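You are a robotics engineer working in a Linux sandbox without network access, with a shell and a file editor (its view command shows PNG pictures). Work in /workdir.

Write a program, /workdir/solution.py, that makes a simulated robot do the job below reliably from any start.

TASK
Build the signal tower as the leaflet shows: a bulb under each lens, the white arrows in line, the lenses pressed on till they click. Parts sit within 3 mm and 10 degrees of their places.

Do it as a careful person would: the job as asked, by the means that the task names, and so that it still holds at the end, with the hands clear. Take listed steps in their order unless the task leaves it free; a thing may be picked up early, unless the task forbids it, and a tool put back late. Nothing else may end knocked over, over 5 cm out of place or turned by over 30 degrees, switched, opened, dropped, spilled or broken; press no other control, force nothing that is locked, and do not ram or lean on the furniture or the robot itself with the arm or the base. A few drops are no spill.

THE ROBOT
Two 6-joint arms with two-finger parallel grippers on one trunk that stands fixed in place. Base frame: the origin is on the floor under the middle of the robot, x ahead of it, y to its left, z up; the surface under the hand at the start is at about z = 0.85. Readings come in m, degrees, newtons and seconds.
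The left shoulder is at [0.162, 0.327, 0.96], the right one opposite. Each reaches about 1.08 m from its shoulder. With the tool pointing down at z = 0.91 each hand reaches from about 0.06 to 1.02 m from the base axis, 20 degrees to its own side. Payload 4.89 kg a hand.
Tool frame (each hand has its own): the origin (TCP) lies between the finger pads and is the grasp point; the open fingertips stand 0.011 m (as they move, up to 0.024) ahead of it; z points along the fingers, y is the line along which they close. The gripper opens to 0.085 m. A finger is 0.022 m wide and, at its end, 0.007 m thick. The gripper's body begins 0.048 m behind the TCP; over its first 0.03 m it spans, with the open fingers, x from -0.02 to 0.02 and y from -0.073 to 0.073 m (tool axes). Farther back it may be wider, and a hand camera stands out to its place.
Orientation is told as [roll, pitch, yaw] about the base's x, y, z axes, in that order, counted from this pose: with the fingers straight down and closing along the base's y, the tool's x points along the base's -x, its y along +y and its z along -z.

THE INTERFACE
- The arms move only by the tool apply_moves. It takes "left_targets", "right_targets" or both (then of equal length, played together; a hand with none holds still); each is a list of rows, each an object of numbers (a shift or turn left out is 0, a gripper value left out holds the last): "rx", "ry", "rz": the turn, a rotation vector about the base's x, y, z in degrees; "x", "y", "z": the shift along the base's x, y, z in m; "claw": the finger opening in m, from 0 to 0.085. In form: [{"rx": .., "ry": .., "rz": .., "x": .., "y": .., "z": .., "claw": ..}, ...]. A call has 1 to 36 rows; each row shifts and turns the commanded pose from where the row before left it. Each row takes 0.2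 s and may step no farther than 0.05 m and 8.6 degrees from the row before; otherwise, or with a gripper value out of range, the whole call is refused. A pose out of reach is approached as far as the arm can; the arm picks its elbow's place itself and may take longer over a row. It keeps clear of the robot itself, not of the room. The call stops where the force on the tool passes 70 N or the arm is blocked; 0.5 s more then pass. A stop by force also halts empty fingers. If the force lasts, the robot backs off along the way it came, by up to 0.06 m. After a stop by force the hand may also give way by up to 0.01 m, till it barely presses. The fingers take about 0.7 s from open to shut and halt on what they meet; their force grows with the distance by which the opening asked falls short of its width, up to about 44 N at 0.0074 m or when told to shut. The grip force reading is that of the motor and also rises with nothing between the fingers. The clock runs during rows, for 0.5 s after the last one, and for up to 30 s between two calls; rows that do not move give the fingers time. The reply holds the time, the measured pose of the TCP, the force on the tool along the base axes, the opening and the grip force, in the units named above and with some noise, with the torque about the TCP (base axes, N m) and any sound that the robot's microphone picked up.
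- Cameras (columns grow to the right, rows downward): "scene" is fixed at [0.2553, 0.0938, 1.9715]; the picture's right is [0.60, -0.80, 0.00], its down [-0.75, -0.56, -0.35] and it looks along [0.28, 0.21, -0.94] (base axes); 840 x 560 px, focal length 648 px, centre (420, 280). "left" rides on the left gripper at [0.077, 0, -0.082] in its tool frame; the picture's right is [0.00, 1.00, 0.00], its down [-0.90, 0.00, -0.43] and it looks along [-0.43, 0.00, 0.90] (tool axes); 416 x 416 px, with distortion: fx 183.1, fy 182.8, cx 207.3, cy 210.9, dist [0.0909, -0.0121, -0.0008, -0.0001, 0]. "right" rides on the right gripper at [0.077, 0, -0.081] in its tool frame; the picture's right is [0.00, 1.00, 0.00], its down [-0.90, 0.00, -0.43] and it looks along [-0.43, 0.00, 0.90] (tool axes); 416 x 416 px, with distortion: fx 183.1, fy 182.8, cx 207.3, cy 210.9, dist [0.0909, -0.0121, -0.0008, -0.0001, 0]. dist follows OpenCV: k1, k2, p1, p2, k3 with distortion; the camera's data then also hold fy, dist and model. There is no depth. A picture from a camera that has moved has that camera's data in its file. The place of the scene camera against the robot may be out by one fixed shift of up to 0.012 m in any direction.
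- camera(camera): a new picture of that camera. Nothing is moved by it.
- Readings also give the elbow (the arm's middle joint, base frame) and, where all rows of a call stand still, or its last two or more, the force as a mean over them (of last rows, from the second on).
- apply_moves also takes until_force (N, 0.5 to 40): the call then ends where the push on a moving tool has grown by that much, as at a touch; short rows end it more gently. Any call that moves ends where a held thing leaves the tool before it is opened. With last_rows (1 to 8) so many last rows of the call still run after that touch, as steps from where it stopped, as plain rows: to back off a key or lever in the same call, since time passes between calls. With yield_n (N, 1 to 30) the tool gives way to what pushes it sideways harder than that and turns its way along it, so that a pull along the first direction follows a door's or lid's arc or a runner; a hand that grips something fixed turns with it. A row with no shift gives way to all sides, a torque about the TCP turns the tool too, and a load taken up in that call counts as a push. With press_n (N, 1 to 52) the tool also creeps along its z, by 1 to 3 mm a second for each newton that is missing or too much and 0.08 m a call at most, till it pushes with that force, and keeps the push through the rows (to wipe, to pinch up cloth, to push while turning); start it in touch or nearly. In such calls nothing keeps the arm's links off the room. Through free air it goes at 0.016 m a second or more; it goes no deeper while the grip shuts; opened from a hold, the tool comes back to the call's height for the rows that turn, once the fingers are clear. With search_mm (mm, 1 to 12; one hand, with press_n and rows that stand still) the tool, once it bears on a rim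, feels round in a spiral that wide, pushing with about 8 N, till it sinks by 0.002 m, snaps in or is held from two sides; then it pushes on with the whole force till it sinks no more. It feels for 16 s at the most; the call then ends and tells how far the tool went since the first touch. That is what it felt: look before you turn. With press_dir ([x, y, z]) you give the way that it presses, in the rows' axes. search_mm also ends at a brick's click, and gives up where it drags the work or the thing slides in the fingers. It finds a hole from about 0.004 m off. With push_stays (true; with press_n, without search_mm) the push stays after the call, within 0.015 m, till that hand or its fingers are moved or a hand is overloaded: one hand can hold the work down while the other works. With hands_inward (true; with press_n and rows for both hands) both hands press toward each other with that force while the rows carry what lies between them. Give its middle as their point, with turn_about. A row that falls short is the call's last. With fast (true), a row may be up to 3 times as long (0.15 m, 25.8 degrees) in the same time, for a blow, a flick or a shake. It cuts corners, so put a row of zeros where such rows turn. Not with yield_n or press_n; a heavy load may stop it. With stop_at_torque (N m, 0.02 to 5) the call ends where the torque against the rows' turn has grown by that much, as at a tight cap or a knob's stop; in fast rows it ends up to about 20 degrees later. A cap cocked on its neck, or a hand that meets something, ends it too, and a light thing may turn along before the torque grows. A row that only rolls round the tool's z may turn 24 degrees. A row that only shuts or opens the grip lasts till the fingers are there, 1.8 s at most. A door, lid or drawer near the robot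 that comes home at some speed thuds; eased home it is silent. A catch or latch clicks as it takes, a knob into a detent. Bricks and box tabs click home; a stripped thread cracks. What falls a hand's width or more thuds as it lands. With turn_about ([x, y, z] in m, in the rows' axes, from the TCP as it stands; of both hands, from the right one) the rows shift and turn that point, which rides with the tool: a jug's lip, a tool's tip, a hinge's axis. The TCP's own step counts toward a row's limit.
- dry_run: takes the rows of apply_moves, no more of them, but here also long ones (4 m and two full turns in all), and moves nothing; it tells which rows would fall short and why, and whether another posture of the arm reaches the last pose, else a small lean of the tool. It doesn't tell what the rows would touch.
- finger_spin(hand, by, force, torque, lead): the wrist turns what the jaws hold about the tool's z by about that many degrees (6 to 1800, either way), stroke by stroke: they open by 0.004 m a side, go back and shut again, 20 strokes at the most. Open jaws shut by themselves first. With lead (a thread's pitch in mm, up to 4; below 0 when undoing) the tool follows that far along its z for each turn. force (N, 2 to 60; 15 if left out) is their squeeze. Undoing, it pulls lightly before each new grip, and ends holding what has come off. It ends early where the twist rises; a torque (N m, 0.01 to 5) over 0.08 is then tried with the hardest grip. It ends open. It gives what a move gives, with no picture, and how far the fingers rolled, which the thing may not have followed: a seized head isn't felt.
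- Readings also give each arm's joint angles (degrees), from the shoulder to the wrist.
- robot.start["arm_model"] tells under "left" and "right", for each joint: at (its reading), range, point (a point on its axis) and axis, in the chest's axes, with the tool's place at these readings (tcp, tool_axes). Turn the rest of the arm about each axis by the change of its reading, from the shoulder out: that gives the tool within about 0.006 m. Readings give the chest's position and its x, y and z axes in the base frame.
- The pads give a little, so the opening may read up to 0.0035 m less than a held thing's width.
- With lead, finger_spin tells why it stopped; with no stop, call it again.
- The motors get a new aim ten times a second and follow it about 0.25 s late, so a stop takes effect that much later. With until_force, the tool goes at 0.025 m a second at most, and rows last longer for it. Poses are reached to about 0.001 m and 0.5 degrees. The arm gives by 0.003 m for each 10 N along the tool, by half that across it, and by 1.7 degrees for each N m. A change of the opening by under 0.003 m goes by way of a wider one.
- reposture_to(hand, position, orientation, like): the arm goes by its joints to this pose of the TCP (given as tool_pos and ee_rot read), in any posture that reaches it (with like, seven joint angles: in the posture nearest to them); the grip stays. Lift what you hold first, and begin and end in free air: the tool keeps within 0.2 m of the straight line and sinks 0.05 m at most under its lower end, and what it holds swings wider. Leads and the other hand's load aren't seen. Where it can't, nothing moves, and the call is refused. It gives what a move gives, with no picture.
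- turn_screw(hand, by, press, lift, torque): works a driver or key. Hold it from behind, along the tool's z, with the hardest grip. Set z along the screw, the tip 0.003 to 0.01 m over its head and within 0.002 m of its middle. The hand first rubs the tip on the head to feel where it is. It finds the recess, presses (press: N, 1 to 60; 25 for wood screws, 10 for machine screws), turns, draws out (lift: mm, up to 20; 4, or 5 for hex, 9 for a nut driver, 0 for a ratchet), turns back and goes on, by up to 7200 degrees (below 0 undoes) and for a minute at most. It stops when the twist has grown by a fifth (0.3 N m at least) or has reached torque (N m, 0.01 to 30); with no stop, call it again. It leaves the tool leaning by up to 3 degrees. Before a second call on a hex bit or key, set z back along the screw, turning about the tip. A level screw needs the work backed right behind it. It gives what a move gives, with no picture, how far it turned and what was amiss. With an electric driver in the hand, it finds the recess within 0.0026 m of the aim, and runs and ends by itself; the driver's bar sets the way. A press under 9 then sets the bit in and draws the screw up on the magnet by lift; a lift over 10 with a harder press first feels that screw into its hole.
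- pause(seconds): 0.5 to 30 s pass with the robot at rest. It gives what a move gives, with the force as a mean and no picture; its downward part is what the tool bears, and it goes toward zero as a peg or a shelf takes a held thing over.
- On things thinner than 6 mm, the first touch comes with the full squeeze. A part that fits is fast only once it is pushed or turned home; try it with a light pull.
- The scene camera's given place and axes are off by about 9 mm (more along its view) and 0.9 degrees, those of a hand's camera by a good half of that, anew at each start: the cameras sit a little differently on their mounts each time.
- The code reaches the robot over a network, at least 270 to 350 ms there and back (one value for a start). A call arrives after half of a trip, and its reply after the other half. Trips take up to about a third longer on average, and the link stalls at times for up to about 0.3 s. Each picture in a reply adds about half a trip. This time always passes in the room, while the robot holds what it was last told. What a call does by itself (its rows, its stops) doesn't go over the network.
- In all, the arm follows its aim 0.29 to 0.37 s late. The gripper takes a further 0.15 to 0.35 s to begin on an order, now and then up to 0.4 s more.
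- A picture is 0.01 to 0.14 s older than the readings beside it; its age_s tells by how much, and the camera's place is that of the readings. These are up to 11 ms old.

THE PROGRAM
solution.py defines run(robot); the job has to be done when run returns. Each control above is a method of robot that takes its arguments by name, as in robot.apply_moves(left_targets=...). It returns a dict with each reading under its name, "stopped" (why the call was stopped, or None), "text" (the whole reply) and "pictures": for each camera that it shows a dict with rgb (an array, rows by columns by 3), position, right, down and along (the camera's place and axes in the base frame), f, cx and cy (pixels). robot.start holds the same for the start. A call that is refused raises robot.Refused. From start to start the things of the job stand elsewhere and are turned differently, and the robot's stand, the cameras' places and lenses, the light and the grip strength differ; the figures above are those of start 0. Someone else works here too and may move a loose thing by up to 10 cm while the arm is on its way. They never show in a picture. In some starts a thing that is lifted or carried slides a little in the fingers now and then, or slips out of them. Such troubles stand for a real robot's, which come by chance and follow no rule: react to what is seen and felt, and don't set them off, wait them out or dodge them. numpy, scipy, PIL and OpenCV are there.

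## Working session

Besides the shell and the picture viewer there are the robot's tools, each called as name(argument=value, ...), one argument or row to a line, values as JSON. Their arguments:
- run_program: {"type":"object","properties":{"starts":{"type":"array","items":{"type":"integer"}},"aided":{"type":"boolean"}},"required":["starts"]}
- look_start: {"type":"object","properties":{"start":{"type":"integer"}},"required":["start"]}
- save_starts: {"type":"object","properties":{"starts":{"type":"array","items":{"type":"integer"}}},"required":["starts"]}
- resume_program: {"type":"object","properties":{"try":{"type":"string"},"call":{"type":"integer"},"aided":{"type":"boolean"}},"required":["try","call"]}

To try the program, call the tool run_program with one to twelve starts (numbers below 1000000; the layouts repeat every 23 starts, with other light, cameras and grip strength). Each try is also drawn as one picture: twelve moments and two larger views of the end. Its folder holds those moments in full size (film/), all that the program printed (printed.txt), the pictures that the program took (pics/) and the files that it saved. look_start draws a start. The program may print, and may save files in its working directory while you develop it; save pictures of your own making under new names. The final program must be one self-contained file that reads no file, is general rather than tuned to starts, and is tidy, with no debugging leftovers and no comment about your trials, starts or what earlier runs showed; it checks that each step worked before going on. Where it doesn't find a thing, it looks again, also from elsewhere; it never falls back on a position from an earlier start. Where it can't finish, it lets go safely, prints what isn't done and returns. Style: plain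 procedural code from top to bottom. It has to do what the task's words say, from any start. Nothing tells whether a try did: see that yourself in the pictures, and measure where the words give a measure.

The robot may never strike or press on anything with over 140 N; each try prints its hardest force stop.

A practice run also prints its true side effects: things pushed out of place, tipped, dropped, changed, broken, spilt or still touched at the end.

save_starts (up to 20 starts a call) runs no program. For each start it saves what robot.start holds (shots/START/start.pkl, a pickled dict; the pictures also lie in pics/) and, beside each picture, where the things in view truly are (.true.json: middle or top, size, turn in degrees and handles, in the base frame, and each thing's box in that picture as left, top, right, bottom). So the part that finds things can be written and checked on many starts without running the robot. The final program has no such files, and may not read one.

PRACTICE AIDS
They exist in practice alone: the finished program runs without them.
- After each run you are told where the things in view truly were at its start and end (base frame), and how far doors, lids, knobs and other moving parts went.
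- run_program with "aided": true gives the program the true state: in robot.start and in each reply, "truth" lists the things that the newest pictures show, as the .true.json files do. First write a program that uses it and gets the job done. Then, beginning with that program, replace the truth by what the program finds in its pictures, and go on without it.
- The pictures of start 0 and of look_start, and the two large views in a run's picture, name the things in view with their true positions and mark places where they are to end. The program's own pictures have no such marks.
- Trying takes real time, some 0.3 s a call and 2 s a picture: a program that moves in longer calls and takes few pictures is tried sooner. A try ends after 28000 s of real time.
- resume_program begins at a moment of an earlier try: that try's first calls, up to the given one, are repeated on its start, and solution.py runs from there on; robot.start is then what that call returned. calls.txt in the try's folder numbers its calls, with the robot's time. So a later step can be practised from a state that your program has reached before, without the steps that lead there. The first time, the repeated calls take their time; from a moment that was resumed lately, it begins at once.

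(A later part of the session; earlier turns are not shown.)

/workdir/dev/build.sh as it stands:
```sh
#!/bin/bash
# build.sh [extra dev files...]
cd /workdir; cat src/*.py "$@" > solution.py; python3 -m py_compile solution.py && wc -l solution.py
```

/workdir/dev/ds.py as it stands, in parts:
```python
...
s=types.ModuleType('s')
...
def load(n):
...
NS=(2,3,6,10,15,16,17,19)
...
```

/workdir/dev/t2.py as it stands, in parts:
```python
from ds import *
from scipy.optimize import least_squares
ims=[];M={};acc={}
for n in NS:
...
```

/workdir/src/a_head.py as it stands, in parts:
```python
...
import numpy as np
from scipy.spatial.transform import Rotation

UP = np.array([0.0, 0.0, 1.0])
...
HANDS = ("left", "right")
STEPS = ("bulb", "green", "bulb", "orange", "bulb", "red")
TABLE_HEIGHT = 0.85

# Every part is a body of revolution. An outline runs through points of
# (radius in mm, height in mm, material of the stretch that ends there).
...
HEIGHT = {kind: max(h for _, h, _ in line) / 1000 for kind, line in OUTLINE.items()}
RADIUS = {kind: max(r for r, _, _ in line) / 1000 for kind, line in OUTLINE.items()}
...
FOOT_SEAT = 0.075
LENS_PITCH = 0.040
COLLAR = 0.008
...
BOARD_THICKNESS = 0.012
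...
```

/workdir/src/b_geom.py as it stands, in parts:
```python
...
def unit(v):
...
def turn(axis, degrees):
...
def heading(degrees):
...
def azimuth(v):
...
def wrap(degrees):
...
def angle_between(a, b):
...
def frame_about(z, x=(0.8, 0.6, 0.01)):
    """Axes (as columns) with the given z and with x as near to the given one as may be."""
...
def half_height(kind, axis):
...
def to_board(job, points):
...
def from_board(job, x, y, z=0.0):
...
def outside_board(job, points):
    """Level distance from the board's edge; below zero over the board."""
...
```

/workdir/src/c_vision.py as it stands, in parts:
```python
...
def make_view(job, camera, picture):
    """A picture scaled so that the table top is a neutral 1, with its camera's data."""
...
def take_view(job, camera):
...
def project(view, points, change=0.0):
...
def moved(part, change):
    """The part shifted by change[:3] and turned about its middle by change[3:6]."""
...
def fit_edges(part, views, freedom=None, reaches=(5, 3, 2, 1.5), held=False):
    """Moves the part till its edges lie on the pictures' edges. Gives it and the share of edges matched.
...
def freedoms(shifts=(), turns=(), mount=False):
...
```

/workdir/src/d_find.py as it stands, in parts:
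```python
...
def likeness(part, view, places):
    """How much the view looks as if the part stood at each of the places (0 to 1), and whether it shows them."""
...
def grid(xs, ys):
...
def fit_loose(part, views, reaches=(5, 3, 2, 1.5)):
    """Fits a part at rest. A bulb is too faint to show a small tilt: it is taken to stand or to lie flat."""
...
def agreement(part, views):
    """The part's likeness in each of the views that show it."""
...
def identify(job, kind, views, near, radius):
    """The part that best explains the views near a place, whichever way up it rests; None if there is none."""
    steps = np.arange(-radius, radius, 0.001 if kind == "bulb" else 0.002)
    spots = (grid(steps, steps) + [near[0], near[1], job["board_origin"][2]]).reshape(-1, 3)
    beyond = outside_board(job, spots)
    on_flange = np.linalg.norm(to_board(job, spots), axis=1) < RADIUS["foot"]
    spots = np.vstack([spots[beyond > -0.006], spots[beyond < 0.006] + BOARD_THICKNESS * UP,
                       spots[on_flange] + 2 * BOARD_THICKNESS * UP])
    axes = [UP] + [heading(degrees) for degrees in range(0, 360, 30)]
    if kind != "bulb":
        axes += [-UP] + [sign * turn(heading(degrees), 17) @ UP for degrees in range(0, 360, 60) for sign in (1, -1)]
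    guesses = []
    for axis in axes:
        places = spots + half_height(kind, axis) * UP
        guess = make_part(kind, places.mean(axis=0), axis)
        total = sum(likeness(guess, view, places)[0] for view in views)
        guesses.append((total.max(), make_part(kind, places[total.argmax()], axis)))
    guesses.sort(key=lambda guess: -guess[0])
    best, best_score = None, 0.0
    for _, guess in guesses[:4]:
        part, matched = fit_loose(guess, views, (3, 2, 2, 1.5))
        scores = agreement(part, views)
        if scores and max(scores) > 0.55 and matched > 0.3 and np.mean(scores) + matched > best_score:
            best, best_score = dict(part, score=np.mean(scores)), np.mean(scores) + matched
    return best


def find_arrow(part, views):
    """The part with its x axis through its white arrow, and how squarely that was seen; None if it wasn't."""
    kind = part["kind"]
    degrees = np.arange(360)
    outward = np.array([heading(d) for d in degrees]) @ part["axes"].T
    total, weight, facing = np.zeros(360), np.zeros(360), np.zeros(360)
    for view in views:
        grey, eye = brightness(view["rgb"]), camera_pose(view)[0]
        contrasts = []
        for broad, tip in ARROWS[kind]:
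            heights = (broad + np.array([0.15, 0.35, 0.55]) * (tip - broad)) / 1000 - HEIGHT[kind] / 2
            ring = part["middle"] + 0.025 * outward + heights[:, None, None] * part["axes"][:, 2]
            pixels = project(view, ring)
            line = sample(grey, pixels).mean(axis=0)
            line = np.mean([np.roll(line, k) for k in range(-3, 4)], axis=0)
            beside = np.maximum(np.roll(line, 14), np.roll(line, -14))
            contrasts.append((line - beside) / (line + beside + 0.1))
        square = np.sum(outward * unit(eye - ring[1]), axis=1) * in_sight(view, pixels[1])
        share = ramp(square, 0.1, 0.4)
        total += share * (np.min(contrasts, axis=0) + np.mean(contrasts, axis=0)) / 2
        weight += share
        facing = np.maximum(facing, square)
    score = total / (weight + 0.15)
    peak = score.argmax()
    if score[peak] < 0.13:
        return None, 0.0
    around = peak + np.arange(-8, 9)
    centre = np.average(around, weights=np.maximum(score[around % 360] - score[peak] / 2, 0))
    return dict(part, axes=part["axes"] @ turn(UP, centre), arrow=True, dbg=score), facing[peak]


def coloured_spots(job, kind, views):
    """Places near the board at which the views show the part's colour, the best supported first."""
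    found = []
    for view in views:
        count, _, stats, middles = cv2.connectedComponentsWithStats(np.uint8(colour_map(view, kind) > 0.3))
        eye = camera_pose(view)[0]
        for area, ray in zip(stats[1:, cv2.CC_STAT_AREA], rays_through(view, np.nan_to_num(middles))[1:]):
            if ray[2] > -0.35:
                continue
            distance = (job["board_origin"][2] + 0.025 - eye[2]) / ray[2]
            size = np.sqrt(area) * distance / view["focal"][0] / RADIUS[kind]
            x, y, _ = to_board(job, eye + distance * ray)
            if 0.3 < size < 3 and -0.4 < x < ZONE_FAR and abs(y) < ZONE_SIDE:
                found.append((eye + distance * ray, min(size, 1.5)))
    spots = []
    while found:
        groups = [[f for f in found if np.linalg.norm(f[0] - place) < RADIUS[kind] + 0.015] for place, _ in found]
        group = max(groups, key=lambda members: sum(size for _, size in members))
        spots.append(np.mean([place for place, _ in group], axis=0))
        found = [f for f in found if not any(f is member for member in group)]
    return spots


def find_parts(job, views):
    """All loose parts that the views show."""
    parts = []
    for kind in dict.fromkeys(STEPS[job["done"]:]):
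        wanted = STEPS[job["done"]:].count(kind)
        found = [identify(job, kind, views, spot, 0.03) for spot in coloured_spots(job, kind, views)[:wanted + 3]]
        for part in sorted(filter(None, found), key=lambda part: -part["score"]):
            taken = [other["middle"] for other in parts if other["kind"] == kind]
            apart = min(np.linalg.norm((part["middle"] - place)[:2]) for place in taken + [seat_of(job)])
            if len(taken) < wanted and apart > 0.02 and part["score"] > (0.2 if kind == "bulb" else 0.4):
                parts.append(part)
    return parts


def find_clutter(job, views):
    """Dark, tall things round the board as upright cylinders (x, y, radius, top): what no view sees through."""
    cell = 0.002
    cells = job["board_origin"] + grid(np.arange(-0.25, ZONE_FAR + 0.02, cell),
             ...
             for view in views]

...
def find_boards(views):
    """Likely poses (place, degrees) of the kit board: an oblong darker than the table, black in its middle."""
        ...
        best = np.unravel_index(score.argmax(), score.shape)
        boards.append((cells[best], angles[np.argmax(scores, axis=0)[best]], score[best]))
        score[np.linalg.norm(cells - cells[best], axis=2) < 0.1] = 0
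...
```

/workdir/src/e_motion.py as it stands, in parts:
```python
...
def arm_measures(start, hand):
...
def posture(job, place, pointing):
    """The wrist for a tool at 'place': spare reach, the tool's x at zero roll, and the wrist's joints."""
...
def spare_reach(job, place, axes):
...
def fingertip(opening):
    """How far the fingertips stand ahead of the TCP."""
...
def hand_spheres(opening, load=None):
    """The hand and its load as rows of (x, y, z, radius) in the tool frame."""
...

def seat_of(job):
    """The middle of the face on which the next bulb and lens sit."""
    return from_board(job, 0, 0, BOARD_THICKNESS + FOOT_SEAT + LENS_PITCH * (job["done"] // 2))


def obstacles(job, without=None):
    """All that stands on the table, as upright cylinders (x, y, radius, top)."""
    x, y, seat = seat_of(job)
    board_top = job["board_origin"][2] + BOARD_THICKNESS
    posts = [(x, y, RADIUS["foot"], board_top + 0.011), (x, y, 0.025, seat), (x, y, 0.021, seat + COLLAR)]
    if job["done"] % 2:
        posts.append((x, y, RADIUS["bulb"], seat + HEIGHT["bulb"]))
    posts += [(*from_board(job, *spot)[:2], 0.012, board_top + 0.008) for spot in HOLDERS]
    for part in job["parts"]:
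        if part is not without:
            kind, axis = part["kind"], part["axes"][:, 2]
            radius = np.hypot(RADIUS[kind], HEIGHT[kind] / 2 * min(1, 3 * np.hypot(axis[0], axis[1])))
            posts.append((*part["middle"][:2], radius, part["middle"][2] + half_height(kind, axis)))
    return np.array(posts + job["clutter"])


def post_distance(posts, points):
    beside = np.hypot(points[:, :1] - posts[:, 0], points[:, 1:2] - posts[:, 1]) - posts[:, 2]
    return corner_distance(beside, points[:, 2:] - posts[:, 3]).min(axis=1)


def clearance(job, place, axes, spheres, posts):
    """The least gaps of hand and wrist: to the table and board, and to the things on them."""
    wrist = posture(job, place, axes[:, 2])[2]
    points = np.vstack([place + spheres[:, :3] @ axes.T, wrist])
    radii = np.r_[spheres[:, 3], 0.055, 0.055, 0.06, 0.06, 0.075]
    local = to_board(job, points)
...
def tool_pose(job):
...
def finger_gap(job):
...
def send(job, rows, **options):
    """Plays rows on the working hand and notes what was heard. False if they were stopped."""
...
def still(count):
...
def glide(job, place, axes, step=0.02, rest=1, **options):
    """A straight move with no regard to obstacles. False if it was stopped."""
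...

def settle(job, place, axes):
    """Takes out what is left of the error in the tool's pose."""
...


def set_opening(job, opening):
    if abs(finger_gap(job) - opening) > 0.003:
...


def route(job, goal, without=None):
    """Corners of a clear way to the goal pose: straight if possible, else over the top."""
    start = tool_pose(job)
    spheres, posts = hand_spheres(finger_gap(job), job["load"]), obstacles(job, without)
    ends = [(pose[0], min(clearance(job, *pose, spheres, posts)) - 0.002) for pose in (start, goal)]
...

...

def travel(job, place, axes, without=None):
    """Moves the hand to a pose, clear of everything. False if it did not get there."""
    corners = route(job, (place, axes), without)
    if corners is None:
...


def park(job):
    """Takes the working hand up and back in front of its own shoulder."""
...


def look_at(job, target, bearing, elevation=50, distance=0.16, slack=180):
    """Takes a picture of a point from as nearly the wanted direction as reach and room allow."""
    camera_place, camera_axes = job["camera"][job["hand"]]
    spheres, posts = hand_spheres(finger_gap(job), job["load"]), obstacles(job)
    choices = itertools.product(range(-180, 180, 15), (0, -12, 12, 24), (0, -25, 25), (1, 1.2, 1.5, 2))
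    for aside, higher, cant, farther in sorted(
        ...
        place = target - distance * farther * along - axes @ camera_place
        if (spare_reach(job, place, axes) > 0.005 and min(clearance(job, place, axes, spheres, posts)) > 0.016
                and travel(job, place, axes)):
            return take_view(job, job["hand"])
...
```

```bash
cd /workdir && python3 - <<'E'
import re
p='src/a_head.py'; t=open(p).read()
t=t.replace("from scipy.spatial","from scipy.optimize import least_squares\nfrom scipy.spatial")
t=t.replace("TABLE_HEIGHT = 0.85\n","TABLE_HEIGHT = 0.85\nWIDE_OPEN = 0.085\n")
t=t.rstrip('\n')+'''
# On its way the hand stays above this height, below which a loose part may stand anywhere.
LOOSE_HEIGHT = 0.056
# Where the overviews aim (board frame) and from which bearing.
OVERVIEWS = [(-0.04, 0.2, 0), (-0.04, 0, 0), (-0.04, -0.2, 0), (0.12, -0.08, 70), (0.12, 0.08, -70)]

# Ways to hold a part: the height of the point held, how far that lies behind the fingertips and
# beside the middle of the pads, and a cost. Only the pads' corners get at a lying bulb at a slant.
LENS_HOLDS = [(0.026, 0.014, 0, 0), (0.021, 0.012, 0, 25)]
BULB_HOLDS = [(0.021, 0.007, 0, 0), (0.020, 0.005, 0, 25), (0.021, 0.0042, 0.0068, 50), (0.021, 0.0042, -0.0068, 50)]


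'''
open(p,'w').write(t)

p='src/b_geom.py'; t=open(p).read()
t+='''def seat_of(job):
    """The middle of the face on which the next bulb and lens sit."""
    return from_board(job, 0, 0, BOARD_THICKNESS + FOOT_SEAT + LENS_PITCH * (job["done"] // 2))


def seated(job, step):
    """The part of a step as it sits in the finished tower; step -1 is the foot."""
    kind, bottom = (STEPS[step], FOOT_SEAT + LENS_PITCH * (step // 2)) if step >= 0 else ("foot", 0)
    return {"kind": kind, "middle": from_board(job, 0, 0, BOARD_THICKNESS + bottom + HEIGHT[kind] / 2),
            "axes": job["board_axes"] @ turn(UP, 180), "arrow": True}


def on_tower(job, place):
    return to_board(job, place)[2] > BOARD_THICKNESS + FOOT_SEAT


def upright(part):
    return part["axes"][2, 2] > 0.8


def tool_for(part, grip):
    """The pose of the tool that holds the part so; a grip is the part's pose in the tool frame."""
    axes = part["axes"] @ grip["axes"].T
    return part["middle"] - axes @ grip["middle"], axes


def as_held(grip, place, axes):
    return dict(grip, middle=place + axes @ grip["middle"], axes=axes @ grip["axes"])


'''
open(p,'w').write(t)

p='src/d_find.py'; t=open(p).read()
t=t.replace('''    beyond = outside_board(job, spots)
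    on_flange = np.linalg.norm(to_board(job, spots), axis=1) < RADIUS["foot"]
    spots = np.vstack([spots[beyond > -0.006], spots[beyond < 0.006] + BOARD_THICKNESS * UP,
                       spots[on_flange] + 2 * BOARD_THICKNESS * UP])
''','''    if on_tower(job, near):
        spots = np.vstack([spots + (to_board(job, seat_of(job))[2] + rise) * UP for rise in (0, COLLAR)])
    else:
        beyond = outside_board(job, spots)
        on_flange = np.linalg.norm(to_board(job, spots), axis=1) < RADIUS["foot"]
        spots = np.vstack([spots[beyond > -0.006], spots[beyond < 0.006] + BOARD_THICKNESS * UP,
                           spots[on_flange] + 2 * BOARD_THICKNESS * UP])
''')
t=t.replace('''    """The part with its x axis through its white arrow, and how squarely that was seen; None if it wasn't."""''','''    """The part with its x axis through its white arrow; None if the views don't show that."""''')
t=t.replace("    total, weight, facing = np.zeros(360), np.zeros(360), np.zeros(360)","    total, weight = np.zeros(360), np.zeros(360)")
t=t.replace("        facing = np.maximum(facing, square)\n","")
t=t.replace("        return None, 0.0\n","        return None\n").replace("arrow=True, dbg=score), facing[peak]","arrow=True)")
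t=t.replace("+ 0.025 * outward","+ 0.0253 * outward")
t=t.replace('''    """Places near the board at which the views show the part's colour, the best supported first."""
    found = []
''','''    """Places near the board that show the part's colour though no such part is known there, the best first."""
    known = job["parts"] + [seated(job, step) for step in range(job["done"])]
    known += [as_held(job["load"], *tool_pose(job))] if job["load"] else []
    known = [part["middle"] for part in known if part["kind"] == kind]
    found = []
''')
t=t.replace('''            if ray[2] > -0.35:
''','''            if ray[2] > -0.35 or any(np.linalg.norm(np.cross(place - eye, ray)) < 0.65 * HEIGHT[kind] for place in known):
''')
i=t.index('def find_parts'); j=t.index('def find_clutter')
t=t[:i]+'''def note_parts(job, views):
    """Notes the loose parts that the views show at new places."""
    for kind in dict.fromkeys(STEPS[job["done"]:]):
        found = [identify(job, kind, views, spot, 0.03) for spot in coloured_spots(job, kind, views)[:6]]
        for part in sorted(filter(None, found), key=lambda part: -part["score"]):
            alike = [other for other in job["parts"] if other["kind"] == kind]
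            if kind == "bulb":
                if part["score"] > 0.18 and all(np.linalg.norm(part["middle"] - b["middle"]) > 0.015 for b in alike):
                    job["parts"].append(part)
            elif part["score"] > max([0.4] + [np.mean(agreement(other, views) or [0.55]) for other in alike]):
                job["parts"] = [other for other in job["parts"] if other["kind"] != kind] + [part]


def forget(job, part):
    job["parts"] = [other for other in job["parts"] if other is not part]


'''+t[j:]
t=t.replace("angles[np.argmax(scores, axis=0)[best]], score[best]))","angles[np.argmax(scores, axis=0)[best]]))")
open(p,'w').write(t)

p='src/e_motion.py'; t=open(p).read()
i=t.index('def seat_of'); j=t.index('def obstacles'); t=t[:i]+t[j:]
i=t.index('def settle'); j=t.index('def set_opening'); t=t[:i]+t[j:]
t=t.replace('''def post_distance''','''def obstacles_on_the_way(job):
    x, y, table = job["board_origin"]
    return np.vstack([obstacles(job), (x, y, 1.0, table + LOOSE_HEIGHT)])


def post_distance''')
t=t.replace("def route(job, goal, without=None):","def route(job, goal):").replace('''job["load"]), obstacles(job, without)''','''job["load"]), obstacles_on_the_way(job)''')
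t=t.replace("def travel(job, place, axes, without=None):","def travel(job, place, axes):").replace("route(job, (place, axes), without)","route(job, (place, axes))")
t=t.replace('''job["load"]), obstacles(job)
    choices''','''job["load"]), obstacles_on_the_way(job)
    choices''')
t=t.replace('''        if (spare_reach(job, place, axes) > 0.005 and min(clearance(job, place, axes, spheres, posts)) > 0.016
                and travel(job, place, axes)):''','''        line_of_sight = target - np.outer(np.arange(0.05, distance, 0.01), along)
        if (spare_reach(job, place, axes) > 0.005 and min(clearance(job, place, axes, spheres, posts)) > 0.014
                and post_distance(posts[:-1], line_of_sight).min() > 0.004 and travel(job, place, axes)):''')
t=t.replace('''def park(job):''','''def way_up(axes):
    """The nearest direction to straight up that runs along the finger pads."""
    return unit(UP - axes[2, 1] * axes[:, 1])


def above(job, place, axes):
    """The lowest place over this one at which the hand, loaded or wide open, is clear of everything."""
    spheres = hand_spheres(finger_gap(job) if job["load"] else WIDE_OPEN, job["load"])
    posts = obstacles_on_the_way(job)
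    while (min(clearance(job, place, axes, spheres, posts)) < 0.015
           and posture(job, place + 0.004 * way_up(axes), axes[:, 2])[0] > 0):
        place = place + 0.004 * way_up(axes)
    return place


def withdraw(job):
    """Takes the hand up till it is clear; an empty hand then opens wide."""
    place, axes = tool_pose(job)
    clear = above(job, place, axes)
    if clear[2] > place[2]:
        glide(job, clear, axes, step=0.012, rest=0)
    if not job["load"]:
        set_opening(job, WIDE_OPEN)


def park(job):''')
open(p,'w').write(t)
E
cat > src/f_survey.py <<'E'
# ---------------------------------------------------------------- surveying

def look_round(job, aims):
    """Pictures for aims of (target, bearing from the board's x, elevation, distance), as far as they can be had."""
    ahead = azimuth(job["board_axes"][:, 0])
    views = [look_at(job, target, ahead + bearing, elevation, distance)
             for target, bearing, elevation, distance in aims]
    return [view for view in views if view]


def overviews(job):
    return look_round(job, [(from_board(job, x, y), bearing, 65, 0.36) for x, y, bearing in OVERVIEWS])


def tower_views(job):
    sides = [(-90, 65, 0.15), (-45, 45, 0.22), (0, 35, 0.13), (45, 80, 0.16), (90, 60, 0.15)]
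    return look_round(job, [(seat_of(job), *side) for side in sides])


def calibrate(job, views):
    """Finds the tower's place and, with it, how the hand's camera sits on its mount. False if it isn't there."""
    expected, mount = seated(job, job["done"] // 2 * 2 - 1), job["mount"][job["hand"]]
    offsets = grid(*[np.arange(-0.06, 0.06, 0.001)] * 2).reshape(-1, 3)
    sightings = []
    for view in views:
        places = expected["middle"] + offsets @ view["given_axes"].T
        score = likeness(expected, view, places)[0]
        if score.max() > 0.45:
            sightings.append((view, project(view, places[score.argmax()])))
    if len(sightings) < 3:
        return False
    freedom = freedoms(np.diag([0.03, 0.03, 0.003]), mount=True)

    def misfits(amounts):
        change = freedom @ amounts
        return np.concatenate([project(view, expected["middle"] + change[:3], change[6:]) - pixel
                               for view, pixel in sightings] + [amounts])

    change, before = freedom @ least_squares(misfits, np.zeros(9), loss="soft_l1").x, mount.copy()
    mount += change[6:]
    found, matched = fit_edges(moved(expected, change), views, freedoms(0.01 * np.eye(3), mount=True),
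                               (5, 4, 3, 2, 1.5, 1.5))
    if matched < 0.35:
        mount[:] = before
        return False
    job["board_origin"] = job["board_origin"] + found["middle"] - expected["middle"]
    return True


def survey(job, place, degrees):
    """Measures the tower's foot near a place, and all that stands round it. False if no foot is there."""
    degrees += 180 * (heading(degrees) @ place < 0)
    job.update(board_origin=place - BOARD_THICKNESS * UP, board_axes=turn(UP, degrees), parts=[], clutter=[])
    job["hands"] = sorted(HANDS, key=lambda hand: np.linalg.norm(job["arm"][hand]["base"] - place))
    job["hand"] = job["hands"][1]
    park(job)
    job["hand"] = job["hands"][0]
    far_views = overviews(job)
    if not calibrate(job, far_views):
        return False
    job["clutter"] = find_clutter(job, far_views)
    near_views = tower_views(job)
    if not calibrate(job, far_views + near_views):
        return False
    foot = find_arrow(seated(job, -1), near_views)
    if not foot:
        foot = find_arrow(seated(job, -1), look_round(job, [(seat_of(job), b, 40, 0.15) for b in (150, 0, -150)]))
    if not foot:
        return False
    job["board_axes"] = foot["axes"] @ turn(UP, 180)
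    job["clutter"] = find_clutter(job, far_views + near_views)
    note_parts(job, far_views)
    return True


def find_tower(job):
    """Finds the kit board in the scene camera's picture, if need be once more with both arms drawn back."""
    views = [make_view(job, "scene", job["robot"].start["pictures"]["scene"])]
    if any(survey(job, *board) for board in find_boards(views)[:1]):
        return True
    views = []
    for job["hand"] in HANDS:
        park(job)
        views.append(take_view(job, job["hand"]))
    return any(survey(job, *board) for board in find_boards(views + [take_view(job, "scene")]))


def use_hand(job, hand):
    """Hands the work over to this hand, which first measures the tower for itself."""
    if hand != job["hand"]:
        park(job)
        job["hand"] = hand
        calibrate(job, tower_views(job))


def examine(job, part):
    """Looks closely at a part from several sides, a lens till its arrow is seen, and notes how it lies.

    Gives the pictures, or none if the part isn't there.
    """
    kind, views, found = part["kind"], [], None
    outward = azimuth(part["middle"] - job["arm"][job["hand"]]["base"])
    for aside in (45, -45, -135, 135):
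        view = look_at(job, part["middle"], outward + aside, 45, slack=180 if len(views) < 2 else 30)
        if view is None:
            continue
        views.append(view)
        if len(views) < 2:
            continue
        found = identify(job, kind, views, part["middle"], 0.016)
        if kind != "bulb" and (not found or min(agreement(found, views)) < 0.3):
            found = None
            break
        if found and kind != "bulb" and upright(found):
            found["axes"] = frame_about(found["axes"][:, 2], heading(outward))
            found = find_arrow(found, views) or found
        if found and (kind == "bulb" or found["arrow"] or not upright(found)):
            break
    if found:
        part.update(found)
    else:
        forget(job, part)
    note_parts(job, views[-2:] if found else views[-1:])
    return views if found else []


def awkwardness(job, part):
    room = post_distance(obstacles(job, part), part["middle"][None])[0]
    return (not upright(part)) - 10 * min(room, 0.06) - 10 * on_tower(job, part["middle"])


def locate(job, kind):
    """A loose part of this kind and close pictures of it; looks farther and farther while none is found."""
    tiles = [(x, y, bearing) for x, bearing in ((-0.16, 0), (0.0, 100), (0.18, -100)) for y in (-0.3, -0.1, 0.1, 0.3)]
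    for search in ["known", "overview", *tiles]:
        if search == "overview":
            note_parts(job, overviews(job))
        elif search != "known":
            x, y, bearing = search
            note_parts(job, look_round(job, [(from_board(job, x, y), bearing + b, 60, 0.24) for b in (-40, 40)]))
        for _ in range(4):
            known = [part for part in job["parts"] if part["kind"] == kind]
            if not known:
                break
            part = min(known, key=lambda part: awkwardness(job, part))
            views = examine(job, part)
            if views:
                return part, views
    return None, []


E
cat > src/g_plan.py <<'E'
# ---------------------------------------------------------------- choosing a grip

def all_grips(kind):
    """Grips across the part, from any side and at any slant along it."""
    grips = []
    for (height, depth, aside, cost), lean, spin in itertools.product(
            BULB_HOLDS if kind == "bulb" else LENS_HOLDS, np.arange(-180, 180, 7.5), range(-180, 180, 15)):
        axes = turn((0, 1, 0), lean) @ np.diag([1.0, -1.0, -1.0]) @ turn(UP, spin)
        held = np.array([aside, 0, fingertip(2 * RADIUS[kind]) - depth])
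        grips.append({"kind": kind, "middle": held + (HEIGHT[kind] / 2 - height) * axes[:, 2], "axes": axes,
                      "width": 2 * RADIUS[kind], "cost": cost})
    return grips


def pose_cost(job, place, axes, spheres, posts):
    """How unwelcome it is to work at a pose; infinite where the hand has no room or the arm no reach."""
    slant = angle_between(axes[:, 2], -UP)
    if slant > 54 or abs(axes[2, 1]) > 0.45:
        return np.inf
    higher = place + 0.06 * way_up(axes)
    if min(spare_reach(job, place, axes), spare_reach(job, higher, axes)) < 0.004:
        return np.inf
    ground, things = np.minimum(*(clearance(job, at, axes, spheres, posts) for at in (place, higher)))
    if ground < 0.0012 or things < 0.002:
        return np.inf
    return 0.7 * slant + 6000 * max(0, 0.01 - things) + 4000 * max(0, 0.005 - ground)


def usable_grips(job, part):
    """The grips by which the hand can take the part where it lies, the best first."""
    posts, usable, spheres = obstacles(job, part), [], {}
    for grip in all_grips(part["kind"]):
        pose = tool_for(part, grip)
        for play, extra in ((0.025, 0), (0.012, 20)):
            opening = grip["width"] + play
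            if opening not in spheres:
                spheres[opening] = hand_spheres(opening)
            cost = grip["cost"] + extra + pose_cost(job, *pose, spheres[opening], posts)
            if part["arrow"]:
                cost += 0.4 * min(60, angle_between(grip["axes"][:, 0], np.array([1.0, 0, 0])))
            if cost < np.inf:
                usable.append(dict(grip, opening=opening, cost=cost))
    return sorted(usable, key=lambda grip: grip["cost"])


def best_move(job, part, grips, goals):
    """The cheapest pair of a grip and a goal at which that grip can let go; None if there is none."""
    posts, best, least = obstacles(job, part), None, np.inf
    for grip in grips:
        if grip["cost"] >= least:
            break
        spheres = None
        for goal in goals:
            place, axes = tool_for(goal, grip)
            if axes[2, 2] < -0.55 and grip["cost"] + goal["cost"] + 0.7 * angle_between(axes[:, 2], -UP) < least:
                if spheres is None:
                    spheres = hand_spheres(grip["width"] + 0.014)
                cost = grip["cost"] + goal["cost"] + pose_cost(job, place, axes, spheres, posts)
                if cost < least:
                    best, least = (grip, goal), cost
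    return best


def tower_goals(job):
    goal = dict(seated(job, job["done"]), cost=0)
    if goal["kind"] != "bulb":
        return [goal]
    return [dict(goal, axes=goal["axes"] @ turn(UP, degrees)) for degrees in range(0, 360, 30)]


def free_spots(job, part):
    """Level places with room round them, in easy reach and near the part, with their costs; the best first."""
    spots = job["board_origin"] + grid(np.arange(-0.15, 0.05, 0.02), np.arange(-0.24, 0.25, 0.02)) @ job["board_axes"].T
    beyond = outside_board(job, spots)
    spots = np.vstack([spots[beyond > 0.045], spots[beyond < -0.04] + BOARD_THICKNESS * UP])
    cost = 2000 * np.maximum(0, 0.09 - post_distance(obstacles(job, part), spots))
    cost += 60 * np.linalg.norm(spots - part["middle"], axis=1)
    for hand in {job["hand"], job["hands"][0]}:
        reach = np.linalg.norm(spots - job["arm"][hand]["base"], axis=1)
        cost += 400 * np.maximum(0, np.abs(reach - 0.6) - 0.12)
    best = []
    for _ in range(4):
        best.append((spots[cost.argmin()], cost.min()))
        cost[np.linalg.norm(spots - best[-1][0], axis=1) < 0.07] = np.inf
    return best


def resting_goals(job, part, lying):
    """Poses in which to set the part down for a better grip: on its side, or upright and turned like the foot."""
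    kind, goals = part["kind"], []
    for (spot, cost), degrees in itertools.product(free_spots(job, part), range(-180, 180, 30)):
        axes = job["board_axes"] @ turn(UP, 180 + degrees) @ turn((0, 1, 0), -90 * lying)
        goals.append({"kind": kind, "middle": spot + half_height(kind, axes[:, 2]) * UP, "axes": axes,
                      "cost": cost + 0.3 * abs(degrees) * (kind != "bulb" and upright(part))})
    return goals


def plan_move(job, part):
    """A grip and a goal: the tower if one grip can do that, else a place and a pose from which it is easier."""
    if not upright(part):
        part["axes"] = frame_about(part["axes"][:, 2], UP + [0.01, 0, 0])
    grips, plan = usable_grips(job, part), None
    if part["kind"] == "bulb" or part["arrow"]:
        plan = best_move(job, part, [grip for grip in grips if grip["axes"][2, 2] < -0.91], tower_goals(job))
    return (plan or best_move(job, part, grips, resting_goals(job, part, lying=False))
            or best_move(job, part, grips, resting_goals(job, part, lying=True)))


E
cat > src/h_work.py <<'E'
# ---------------------------------------------------------------- handling the parts

def holding(job):
    """Whether the load is still between the fingers."""
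    if job["load"] and finger_gap(job) < job["load"]["width"] - 0.006:
        job["load"] = None
    return job["load"] is not None


def pick_up(job, part, views, grip):
    """Takes the part and lifts it clear. False if it wasn't there to be taken."""
    place, axes = tool_for(part, grip)
    if not travel(job, above(job, place, axes), axes):
        return False
    view = take_view(job, job["hand"])
    seen, matched = fit_loose(part, [view], (3, 2, 1.5))
    if matched < 0.25 or (upright(part) and max(agreement(seen, [view]), default=1) < 0.3):
        forget(job, part)
        note_parts(job, [view])
        return False
    note_parts(job, [view])
    part.update(fit_loose(part, views + [view, view], (2, 1.5))[0])
    place, axes = tool_for(part, grip)
    if clearance(job, place, axes, hand_spheres(grip["opening"]), obstacles(job, part))[1] < 0:
        return False
    set_opening(job, grip["opening"])
    glide(job, place, axes, step=0.005, until_force=5)
    if np.linalg.norm(tool_pose(job)[0] - place) < 0.004:
        send(job, [{"claw": 0.0}] + still(2))
        if abs(finger_gap(job) - grip["width"]) < 0.004:
            job["load"] = dict(grip)
            forget(job, part)
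        else:
            set_opening(job, grip["opening"])
    taken = job["load"] is not None
    withdraw(job)
    return taken


def measure_load(job):
    """Looks how the part sits between the fingers now."""
    view, (place, axes) = take_view(job, job["hand"]), tool_pose(job)
    part = as_held(job["load"], place, axes)
    freedom = freedoms(axes.T * [[0.002], [0.0005], [0.002]], [0.05 * axes[:, 1]])
    part, matched = fit_edges(part, [view], freedom, (6, 4, 3, 2, 1.5), held=True)
    if part["kind"] != "bulb":
        part = find_arrow(part, [view]) or part
    if matched > 0.3:
        job["load"].update(middle=(part["middle"] - place) @ axes, axes=axes.T @ part["axes"])


def carry_over(job, goal):
    """Brings the load over its goal and measures it there. False if it was lost or couldn't get there."""
    place, axes = tool_for(goal, job["load"])
    if not (holding(job) and travel(job, above(job, place, axes), axes) and holding(job)):
        return False
    measure_load(job)
    return True


def lower(job, goal, slow_from):
    """Lowers the load onto its goal till it touches, the last stretch slowly. Gives the height left over."""
    place, axes = tool_for(goal, job["load"])
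    if glide(job, place + slow_from * UP, axes, step=0.005, until_force=5):
        glide(job, place - 0.003 * UP, axes, step=0.001, rest=0, until_force=4)
    return tool_pose(job)[0][2] - place[2]


def let_go(job):
    set_opening(job, finger_gap(job) + 0.014)
    job["load"] = None
    withdraw(job)


def set_down(job, goal):
    """Sets the load down on a free spot."""
    if not carry_over(job, goal):
        return False
    lower(job, goal, 0.006)
    if not holding(job):
        return False
    job["parts"].append(dict(goal, arrow=False))
    let_go(job)
    return True


def insert(job, goal):
    """Presses the load home on the tower and lets go. False if it would not go home, or was lost."""
    down = [0.0, 0.0, -1.0]
    for _ in range(3):
        if not carry_over(job, goal):
            return False
        job["heard"] = ""
        home = tool_for(goal, job["load"])[0][2]
        if lower(job, goal, COLLAR + 0.005) < COLLAR + 0.006 and holding(job):
            send(job, still(8), press_n=15, press_dir=down)
            if holding(job) and "snap" not in job["heard"] and tool_pose(job)[0][2] > home + 0.003:
                send(job, still(8), press_n=15, press_dir=down, search_mm=5)
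        if not holding(job):
            return False
        if tool_pose(job)[0][2] < home + 0.003 if goal["kind"] == "bulb" else "snap" in job["heard"]:
            job["parts"].append(dict(goal, arrow=False))
            let_go(job)
            return True
        withdraw(job)
    return False


def check_step(job):
    """Looks whether the step's part sits as it should, and if so counts the step as done.

    A part that sits askew on the tower is noted as a loose one.
    """
    wanted = seated(job, job["done"])
    kind = wanted["kind"]
    job["parts"] = [part for part in job["parts"] if not on_tower(job, part["middle"])] + [wanted]
    views = look_round(job, [(wanted["middle"], bearing, 35, 0.13) for bearing in (-25, 25)])
    forget(job, wanted)
    part = identify(job, kind, views, wanted["middle"], 0.02) if views else None
    if not part:
        return False
    good = np.linalg.norm(part["middle"] - wanted["middle"]) < 0.0025 and angle_between(part["axes"][:, 2], UP) < 4
    if good and kind != "bulb":
        turned = find_arrow(part, views)
        good = turned and angle_between(turned["axes"][:, 0], wanted["axes"][:, 0]) < 8 and "snap" in job["heard"]
    if good:
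        job["done"] += 1
    else:
        job["parts"].append(part)
    return bool(good)


def recover(job):
    """After a part was lost: checks the top of the tower, and looks anew where all the parts are."""
    print("The", STEPS[job["done"]], "slipped from the fingers.")
    withdraw(job)
    if not check_step(job) and job["done"] % 2 and not any(on_tower(job, part["middle"]) for part in job["parts"]):
        job["done"] -= 1
        check_step(job)
    views = overviews(job)
    job["parts"] = [part for part in job["parts"] if on_tower(job, part["middle"])]
    note_parts(job, views)


def put_away(job):
    """Sets down on the nearest free spot a load that can't be used as it is held."""
    part = as_held(job["load"], *tool_pose(job))
    for lying in (False, True):
        plan = holding(job) and best_move(job, part, [job["load"]], resting_goals(job, part, lying))
        if plan and set_down(job, plan[1]):
            return True
    return False


def move_next_part(job):
    """One go at the next step. False if no part for it is found or can be taken."""
    for hand in job["hands"]:
        use_hand(job, hand)
        part, views = locate(job, STEPS[job["done"]])
        plan = part and plan_move(job, part)
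        if plan:
            break
    else:
        return False
    grip, goal = plan
    if not pick_up(job, part, views, grip):
        return True
    if on_tower(job, goal["middle"]):
        if insert(job, goal):
            check_step(job)
            return True
    elif set_down(job, goal):
        return True
    if holding(job) and put_away(job):
        return True
    if holding(job):
        return False
    recover(job)
    return True


def new_job(robot):
    start = robot.start
    job = {"robot": robot, "reply": start, "heard": "", "load": None, "done": 0, "parts": [], "clutter": [],
           "arm": {hand: arm_measures(start, hand) for hand in HANDS}, "camera": {},
           "mount": {camera: np.zeros(6) for camera in start["pictures"]}}
    for job["hand"] in HANDS:
        (place, axes), picture = tool_pose(job), start["pictures"][job["hand"]]
        job["camera"][job["hand"]] = ((picture["position"] - place) @ axes,
                                      axes.T @ frame_about(picture["along"], picture["right"]))
    return job


def run(robot):
    job = new_job(robot)
    if not find_tower(job):
        print("Not done: the tower's foot was not found.")
        return
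    for _ in range(30):
        if job["done"] == len(STEPS) or not move_next_part(job):
            break
    park(job)
    if job["done"] < len(STEPS):
        print("Not done:", ", ".join(STEPS[job["done"]:]))
    else:
        print("The tower is built.")
E
cat > dev/trace.py <<'E'


# ======== dev only
import pickle as _pk, time as _tm, traceback as _tb
_LOG=[]; _T=[]; _DEPTH=[0]; _TRUTH=[None]
def _pd(p):
    return '%s(%.1f %.1f %.1f t%.0f a%.0f%s%s)'%(p['kind'],*(p['middle']*1000),angle_between(p['axes'][:,2],UP),azimuth(p['axes'][:,0] if p['axes'][2,2]>.8 else p['axes'][:,2]),'*' if p.get('arrow') else '',' s%.2f'%p['score'] if 'score' in p else '')
def _err(p):
    c=[t for t in (_TRUTH[0] or []) if t['name'].startswith(p['kind'])]
    if not c: return ''
    t=min(c,key=lambda t:np.linalg.norm(t['centre']-p['middle']))
    return ' ERR%s t%s a%.0f'%(np.round((p['middle']-t['centre'])*1000,1).tolist(),t.get('tilt'),wrap((t.get('yaw') or 0)-90))
def _d(x):
    if isinstance(x,dict) and 'width' in x: return 'grip(%.1f %.1f %.1f lean%.1f spin%.0f w%.3f c%.0f)'%(*(x['middle']*1000),np.degrees(np.arctan2(-x['axes'][0,2],-x['axes'][2,2])),np.degrees(np.arctan2(-x['axes'][1,0],-x['axes'][1,1])),x.get('opening',0),x['cost'])
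    if isinstance(x,dict): return _pd(x) if 'kind' in x else ('view' if 'rgb' in x else '')
    if isinstance(x,(list,tuple)): return '[%d views]'%len(x) if len(x) and isinstance(x[0],dict) and 'rgb' in x[0] else '['+' '.join(map(_d,x[:6]))+']'
    if isinstance(x,np.ndarray): return str(np.round(x,3).tolist()) if x.ndim==1 else ''
    if isinstance(x,float): return '%.4f'%x
    return str(x)
def _say(t): _T.append('  '*_DEPTH[0]+t)
def _wrap(name):
    f=globals()[name]
    def g(job,*a,**k):
        n=len(_T); _say('%s %s'%(name,' '.join(map(_d,a)))); _DEPTH[0]+=1; c=_tm.process_time()
        try: r=f(job,*a,**k)
        finally: _DEPTH[0]-=1
        x=''
        if name in('examine','pick_up'): x=_pd(a[0])+_err(a[0])
        if name=='identify' and r: x=_err(r)
        if name=='note_parts': x=' '.join(map(_pd,job['parts']))
        if name=='measure_load' and job['load']: h=as_held(job['load'],*tool_pose(job)); x=_d(job['load'])+_pd(h)+_err(h)
        if name=='calibrate': x=_d(job['board_origin']*1000)+_d(job['mount'][job['hand']]*1000)
        if name in('look_at','travel') and r or name=='note_parts' and len(_T)==n+1: del _T[n]
        else: _T[n]+=' -> %s %s @%.0fs cpu%.1f'%(_d(r),x,job['reply']['time'],_tm.process_time()-c)
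        return r
    globals()[name]=g
for _n in 'survey calibrate use_hand examine identify note_parts plan_move pick_up measure_load lower set_down insert check_step recover put_away look_at travel nudge'.split():
    if _n in globals(): _wrap(_n)
class _R:
    def __init__(s,r): s.r=r; s.start=r.start; s.Refused=r.Refused
    def __getattr__(s,n):
        def f(**k):
            try: r=getattr(s.r,n)(**k)
            except s.Refused as e: _say('REFUSED %s'%e); raise
            _LOG.append((n,k,r))
            if n=='camera':
                _TRUTH[0]=r.get('truth')
                if _T and _T[-1].strip().startswith('pic'): _T[-1]+=' #%d'%len(_LOG)
                else: _say('pic #%d'%len(_LOG))
            elif r.get('stopped') or r.get('heard') or 'press_n' in k:
                h='left' if 'left_targets' in k else 'right'
                _say('#%d %s %s pos%s F%s gap%s heard=%s'%(len(_LOG),{a:b for a,b in k.items() if 'targets' not in a and 'dir' not in a},(r.get('stopped') or '')[:(30 if 'as was asked' in str(r.get('stopped')) else 200)],r[h+'_tool_pos'],r[h+'_contact_force'],r[h+'_finger_gap'],r.get('heard')))
                if 'search_mm' in k: _say(str({a:b for a,b in r.items() if not a.startswith(('left','right','chest')) and a not in('text','truth','pictures','time')}))
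            return {a:b for a,b in r.items() if a!='truth'}
        return f
_run=run
def run(robot):
    try: _run(_R(robot))
    except Exception: print(_tb.format_exc()[-900:]); _say(_tb.format_exc())
    open('trace.txt','w').write('\n'.join(_T)+'\n')
    if not getattr(robot,'replay',0): _pk.dump(dict(start=robot.start,log=_LOG),open('log.pkl','wb'))
E
sed -i "s/if not getattr(robot,'replay',0)/if type(robot).__name__!='Replay'/" dev/trace.py
dev/build.sh dev/trace.py
cat > dev/t8.py <<'E'
from ds import *
exec(compile(open('/workdir/dev/trace.py').read(),'trace','exec'),s.__dict__)
for n in NS:
    job,V,D=load(n); job['hands']=[job['hand']]
    vs=[v for v in V if v['tag'] in('survey','foot')]
    job['mount'][job['hand']]*=0; job['board_origin']=job['board_origin']+[0.03,-0.03,0]
    print(n,s.calibrate(job,vs[:5]),(job['board_origin']-D['origin'])*1000,len(s.find_clutter(job,vs[:5])),s.calibrate(job,vs),(job['board_origin']-D['origin'])*1000)
    job['clutter']=s.find_clutter(job,vs); s.note_parts(job,vs[:5])
    for p in job['parts']:
        job['done']={'bulb':4,'green':1,'orange':3,'red':5}[p['kind']]; p['arrow']=p['kind']!='bulb' and s.upright(p)
        t=time.time(); print('   ',s._pd(p),s._d(s.plan_move(job,p)),'%.1fs'%(time.time()-t))
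E
cd dev; python3 t8.py
```

```text
1399 solution.py
2 True [-0.61 -0.92 -1.9 ] 10 True [-0.45 -0.92  1.03]
    bulb(642.8 454.1 865.0 t0 a37 s0.78) [grip(0.8 0.0 23.2 lean7.5 spin-60 w0.041 c22) bulb(529.5 419.1 1033.0 t0 a60*)] 2.4s
    bulb(613.9 621.1 865.7 t0 a37 s0.71) [grip(0.0 0.0 23.2 lean-0.0 spin-180 w0.041 c6) bulb(529.5 419.1 1033.0 t0 a60*)] 2.5s
    bulb(408.3 501.1 859.3 t90 a-178 s0.50) [grip(6.0 0.0 17.2 lean90.0 spin-0 w0.041 c7) bulb(379.5 659.1 858.9 t90 a60)] 0.6s
    green(528.2 169.7 886.4 t1 a37* s0.76) [grip(0.0 0.0 9.0 lean-0.0 spin-0 w0.075 c1) green(529.5 419.1 962.0 t0 a180*)] 1.0s
    orange(567.5 322.0 886.3 t1 a37* s0.73) [grip(0.0 0.0 9.0 lean-0.0 spin-30 w0.075 c12) orange(529.5 419.1 1002.0 t0 a180*)] 1.0s
    red(410.2 302.0 871.3 t1 a37* s0.79) [grip(0.0 0.0 11.9 lean-0.0 spin-0 w0.075 c0) red(529.5 419.1 1039.0 t0 a180*)] 0.9s
3 True [-0.98  1.1  -1.07] 11 True [-0.87  1.16  1.2 ]
    bulb(406.8 311.2 865.1 t0 a37 s0.82) [grip(0.0 0.0 23.2 lean-0.0 spin-180 w0.041 c0) bulb(529.1 371.2 1033.2 t0 a60*)] 2.1s
    bulb(613.8 529.3 865.7 t0 a37 s0.78) [grip(0.0 0.0 23.2 lean-0.0 spin-105 w0.041 c6) bulb(529.1 371.2 1033.2 t0 a60*)] 2.2s
    bulb(588.0 651.2 858.9 t90 a86 s0.23) [grip(6.0 0.0 17.2 lean90.0 spin-0 w0.041 c11) bulb(379.1 131.2 859.1 t90 a60)] 0.7s
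    green(625.6 447.1 880.8 t18 a37* s0.74) [grip(0.0 0.0 9.0 lean-0.0 spin-135 w0.075 c36) green(529.1 371.2 962.1 t0 a180*)] 1.0s
    orange(483.6 237.1 887.0 t1 a37* s0.76) [grip(0.0 0.0 9.0 lean-0.0 spin-0 w0.075 c0) orange(529.1 371.2 1002.1 t0 a180*)] 1.0s
    red(379.9 506.3 871.7 t0 a38* s0.84) [grip(0.0 0.0 11.9 lean-0.0 spin-15 w0.075 c6) red(529.1 371.2 1039.2 t0 a180*)] 0.8s
6 True [-0.96 -1.61 -0.91] 11 True [-0.87 -1.39  1.26]
    bulb(504.7 197.8 865.3 t0 a37 s0.80) [grip(0.0 0.0 23.2 lean-0.0 spin-180 w0.041 c0) bulb(629.1 368.6 1033.3 t0 a60*)] 2.5s
    bulb(531.5 568.9 865.5 t0 a37 s0.78) [grip(0.0 0.0 23.2 lean-0.0 spin-180 w0.041 c7) bulb(629.1 368.6 1033.3 t0 a60*)] 2.3s
    bulb(671.1 654.7 859.4 t90 a93 s0.24) [grip(6.0 0.0 17.2 lean90.0 spin-0 w0.041 c9) bulb(659.1 228.6 871.2 t90 a60)] 0.7s
    green(527.2 365.2 882.1 t22 a41* s0.67) [grip(0.0 0.0 9.0 lean-0.0 spin-15 w0.075 c21) green(629.1 368.6 962.2 t0 a180*)] 0.9s
    orange(725.7 556.3 881.0 t20 a37* s0.74) [grip(0.0 0.0 9.0 lean-0.0 spin-0 w0.075 c14) orange(629.1 368.6 1002.2 t0 a180*)] 1.0s
    red(519.1 438.9 871.9 t0 a35* s0.70) [grip(0.0 0.0 11.9 lean-0.0 spin-30 w0.075 c17) red(629.1 368.6 1039.3 t0 a180*)] 1.0s
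10 True [-0.28 -1.69 -2.78] 11 True [-0.21 -1.43  0.88]
    bulb(383.7 612.0 864.7 t0 a37 s0.83) [grip(0.0 0.0 23.2 lean-0.0 spin-180 w0.041 c0) bulb(529.8 418.6 1032.9 t0 a60*)] 2.3s
    bulb(412.7 469.9 864.7 t0 a37 s0.81) [grip(0.0 0.0 23.2 lean-0.0 spin-180 w0.041 c0) bulb(529.8 418.6 1032.9 t0 a60*)] 2.1s
    bulb(526.4 347.1 877.1 t0 a37 s0.70) [grip(1.6 0.0 23.0 lean15.0 spin135 w0.041 c11) bulb(529.8 418.6 1032.9 t0 a180*)] 2.1s
    green(630.4 228.8 879.9 t18 a37* s0.77) [grip(0.0 0.0 9.0 lean-0.0 spin15 w0.075 c19) green(529.8 418.6 961.8 t0 a180*)] 1.0s
    orange(464.4 293.9 886.9 t1 a37* s0.68) [grip(0.0 0.0 9.0 lean-0.0 spin-0 w0.075 c1) orange(529.8 418.6 1001.8 t0 a180*)] 0.9s
    red(380.6 124.5 871.7 t180 a100 s0.72) [grip(-3.0 0.0 3.0 lean-142.5 spin-180 w0.075 c35) red(379.8 178.6 875.7 t90 a180)] 1.1s
15 True [ 1.34 -1.07 -2.11] 11 True [ 1.46 -0.73  1.06]
    bulb(527.0 515.3 866.0 t0 a37 s0.76) [grip(0.0 0.0 23.2 lean-0.0 spin-60 w0.041 c5) bulb(631.5 369.3 1033.1 t0 a60*)] 2.0s
    bulb(681.2 583.1 877.9 t0 a37 s0.72) [grip(0.0 0.0 23.2 lean-0.0 spin-180 w0.041 c0) bulb(631.5 369.3 1033.1 t0 a60*)] 2.5s
    bulb(758.9 381.0 865.1 t0 a37 s0.50) [grip(-1.6 0.0 23.0 lean-15.0 spin75 w0.041 c15) bulb(631.5 369.3 1033.1 t0 a180*)] 2.2s
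    green(589.1 228.1 886.6 t0 a37* s0.80) [grip(0.0 0.0 9.0 lean-0.0 spin-0 w0.075 c0) green(631.5 369.3 962.0 t0 a180*)] 1.1s
    orange(524.1 574.8 880.3 t17 a40* s0.68) [grip(0.0 0.0 9.0 lean-0.0 spin-15 w0.075 c18) orange(631.5 369.3 1002.0 t0 a180*)] 1.0s
    red(493.1 331.3 871.3 t1 a38* s0.83) [grip(0.0 0.0 11.9 lean-0.0 spin-0 w0.075 c1) red(631.5 369.3 1039.1 t0 a180*)] 1.0s
16 True [-0.77  0.7   0.09] 15 True [-0.9   0.38 -0.15]
    bulb(861.9 102.8 864.1 t0 a37 s0.82) [grip(-2.3 0.0 22.8 lean-22.5 spin30 w0.041 c16) bulb(812.3 -148.1 1031.9 t0 a15*)] 0.8s
    bulb(631.5 -162.9 864.2 t0 a37 s0.81) [grip(0.0 0.0 23.2 lean-0.0 spin-150 w0.041 c0) bulb(812.3 -148.1 1031.9 t0 a15*)] 2.2s
    bulb(904.6 -173.9 863.9 t0 a37 s0.76) [grip(0.0 0.0 23.2 lean-0.0 spin-75 w0.041 c8) bulb(812.3 -148.1 1031.9 t0 a15*)] 1.3s
    green(772.5 -260.7 886.1 t1 a37* s0.63) [grip(0.0 0.0 9.0 lean-0.0 spin-0 w0.075 c1) green(812.3 -148.1 960.8 t0 a135*)] 0.9s
    orange(1022.8 -80.0 878.7 t16 a38* s0.74) None 0.3s
    red(690.0 -289.7 882.3 t1 a36* s0.64) [grip(0.7 0.0 11.9 lean7.5 spin-0 w0.075 c8) red(812.3 -148.1 1037.9 t0 a135*)] 1.0s
17 True [-0.63  1.66  2.62] 10 True [-0.27  1.69  0.87]
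    bulb(506.8 260.0 864.7 t0 a37 s0.80) [grip(0.0 0.0 23.2 lean-0.0 spin-180 w0.041 c0) bulb(629.7 371.7 1032.9 t0 a60*)] 2.4s
    bulb(627.2 464.3 877.4 t0 a37 s0.74) [grip(0.0 0.0 23.2 lean-0.0 spin-105 w0.041 c0) bulb(629.7 371.7 1032.9 t0 a60*)] 2.0s
    bulb(758.3 388.9 865.2 t0 a37 s0.49) [grip(-1.6 0.0 23.0 lean-15.0 spin75 w0.041 c11) bulb(629.7 371.7 1032.9 t0 a180*)] 2.1s
    green(576.7 123.9 886.3 t1 a37* s0.78) [grip(0.0 0.0 9.0 lean-0.0 spin-0 w0.075 c1) green(629.7 371.7 961.8 t0 a180*)] 1.0s
    orange(514.9 618.0 874.9 t1 a36* s0.78) [grip(0.0 0.0 9.0 lean-0.0 spin15 w0.075 c6) orange(629.7 371.7 1001.8 t0 a180*)] 1.0s
    red(700.2 480.8 883.1 t2 a37* s0.70) [grip(0.0 0.0 11.9 lean-0.0 spin-0 w0.075 c2) red(629.7 371.7 1038.9 t0 a180*)] 1.0s
19 True [0.26 0.07 0.02] 14 True [0.03 0.07 0.33]
    bulb(812.5 -29.5 876.2 t0 a37 s0.82) [grip(0.0 0.0 23.2 lean-0.0 spin-180 w0.041 c0) bulb(813.0 -147.9 1032.3 t0 a15*)] 1.9s
    bulb(719.7 -99.4 864.3 t0 a37 s0.79) [grip(0.0 0.0 23.2 lean-0.0 spin-105 w0.041 c7) bulb(813.0 -147.9 1032.3 t0 a15*)] 2.3s
    bulb(799.0 -252.1 876.3 t0 a37 s0.77) [grip(0.8 0.0 23.2 lean7.5 spin-165 w0.041 c5) bulb(813.0 -147.9 1032.3 t0 a15*)] 2.0s
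    green(611.0 -375.1 873.1 t1 a38* s0.78) [grip(1.0 0.0 8.7 lean30.0 spin15 w0.075 c35) green(678.7 -296.4 886.3 t0 a135)] 1.1s
    orange(999.6 -102.5 873.7 t1 a36* s0.71) None 0.4s
    red(576.4 -142.5 873.0 t1 a37* s0.57) [grip(0.0 0.0 11.9 lean-0.0 spin-0 w0.075 c1) red(813.0 -147.9 1038.3 t0 a135*)] 1.1s
```

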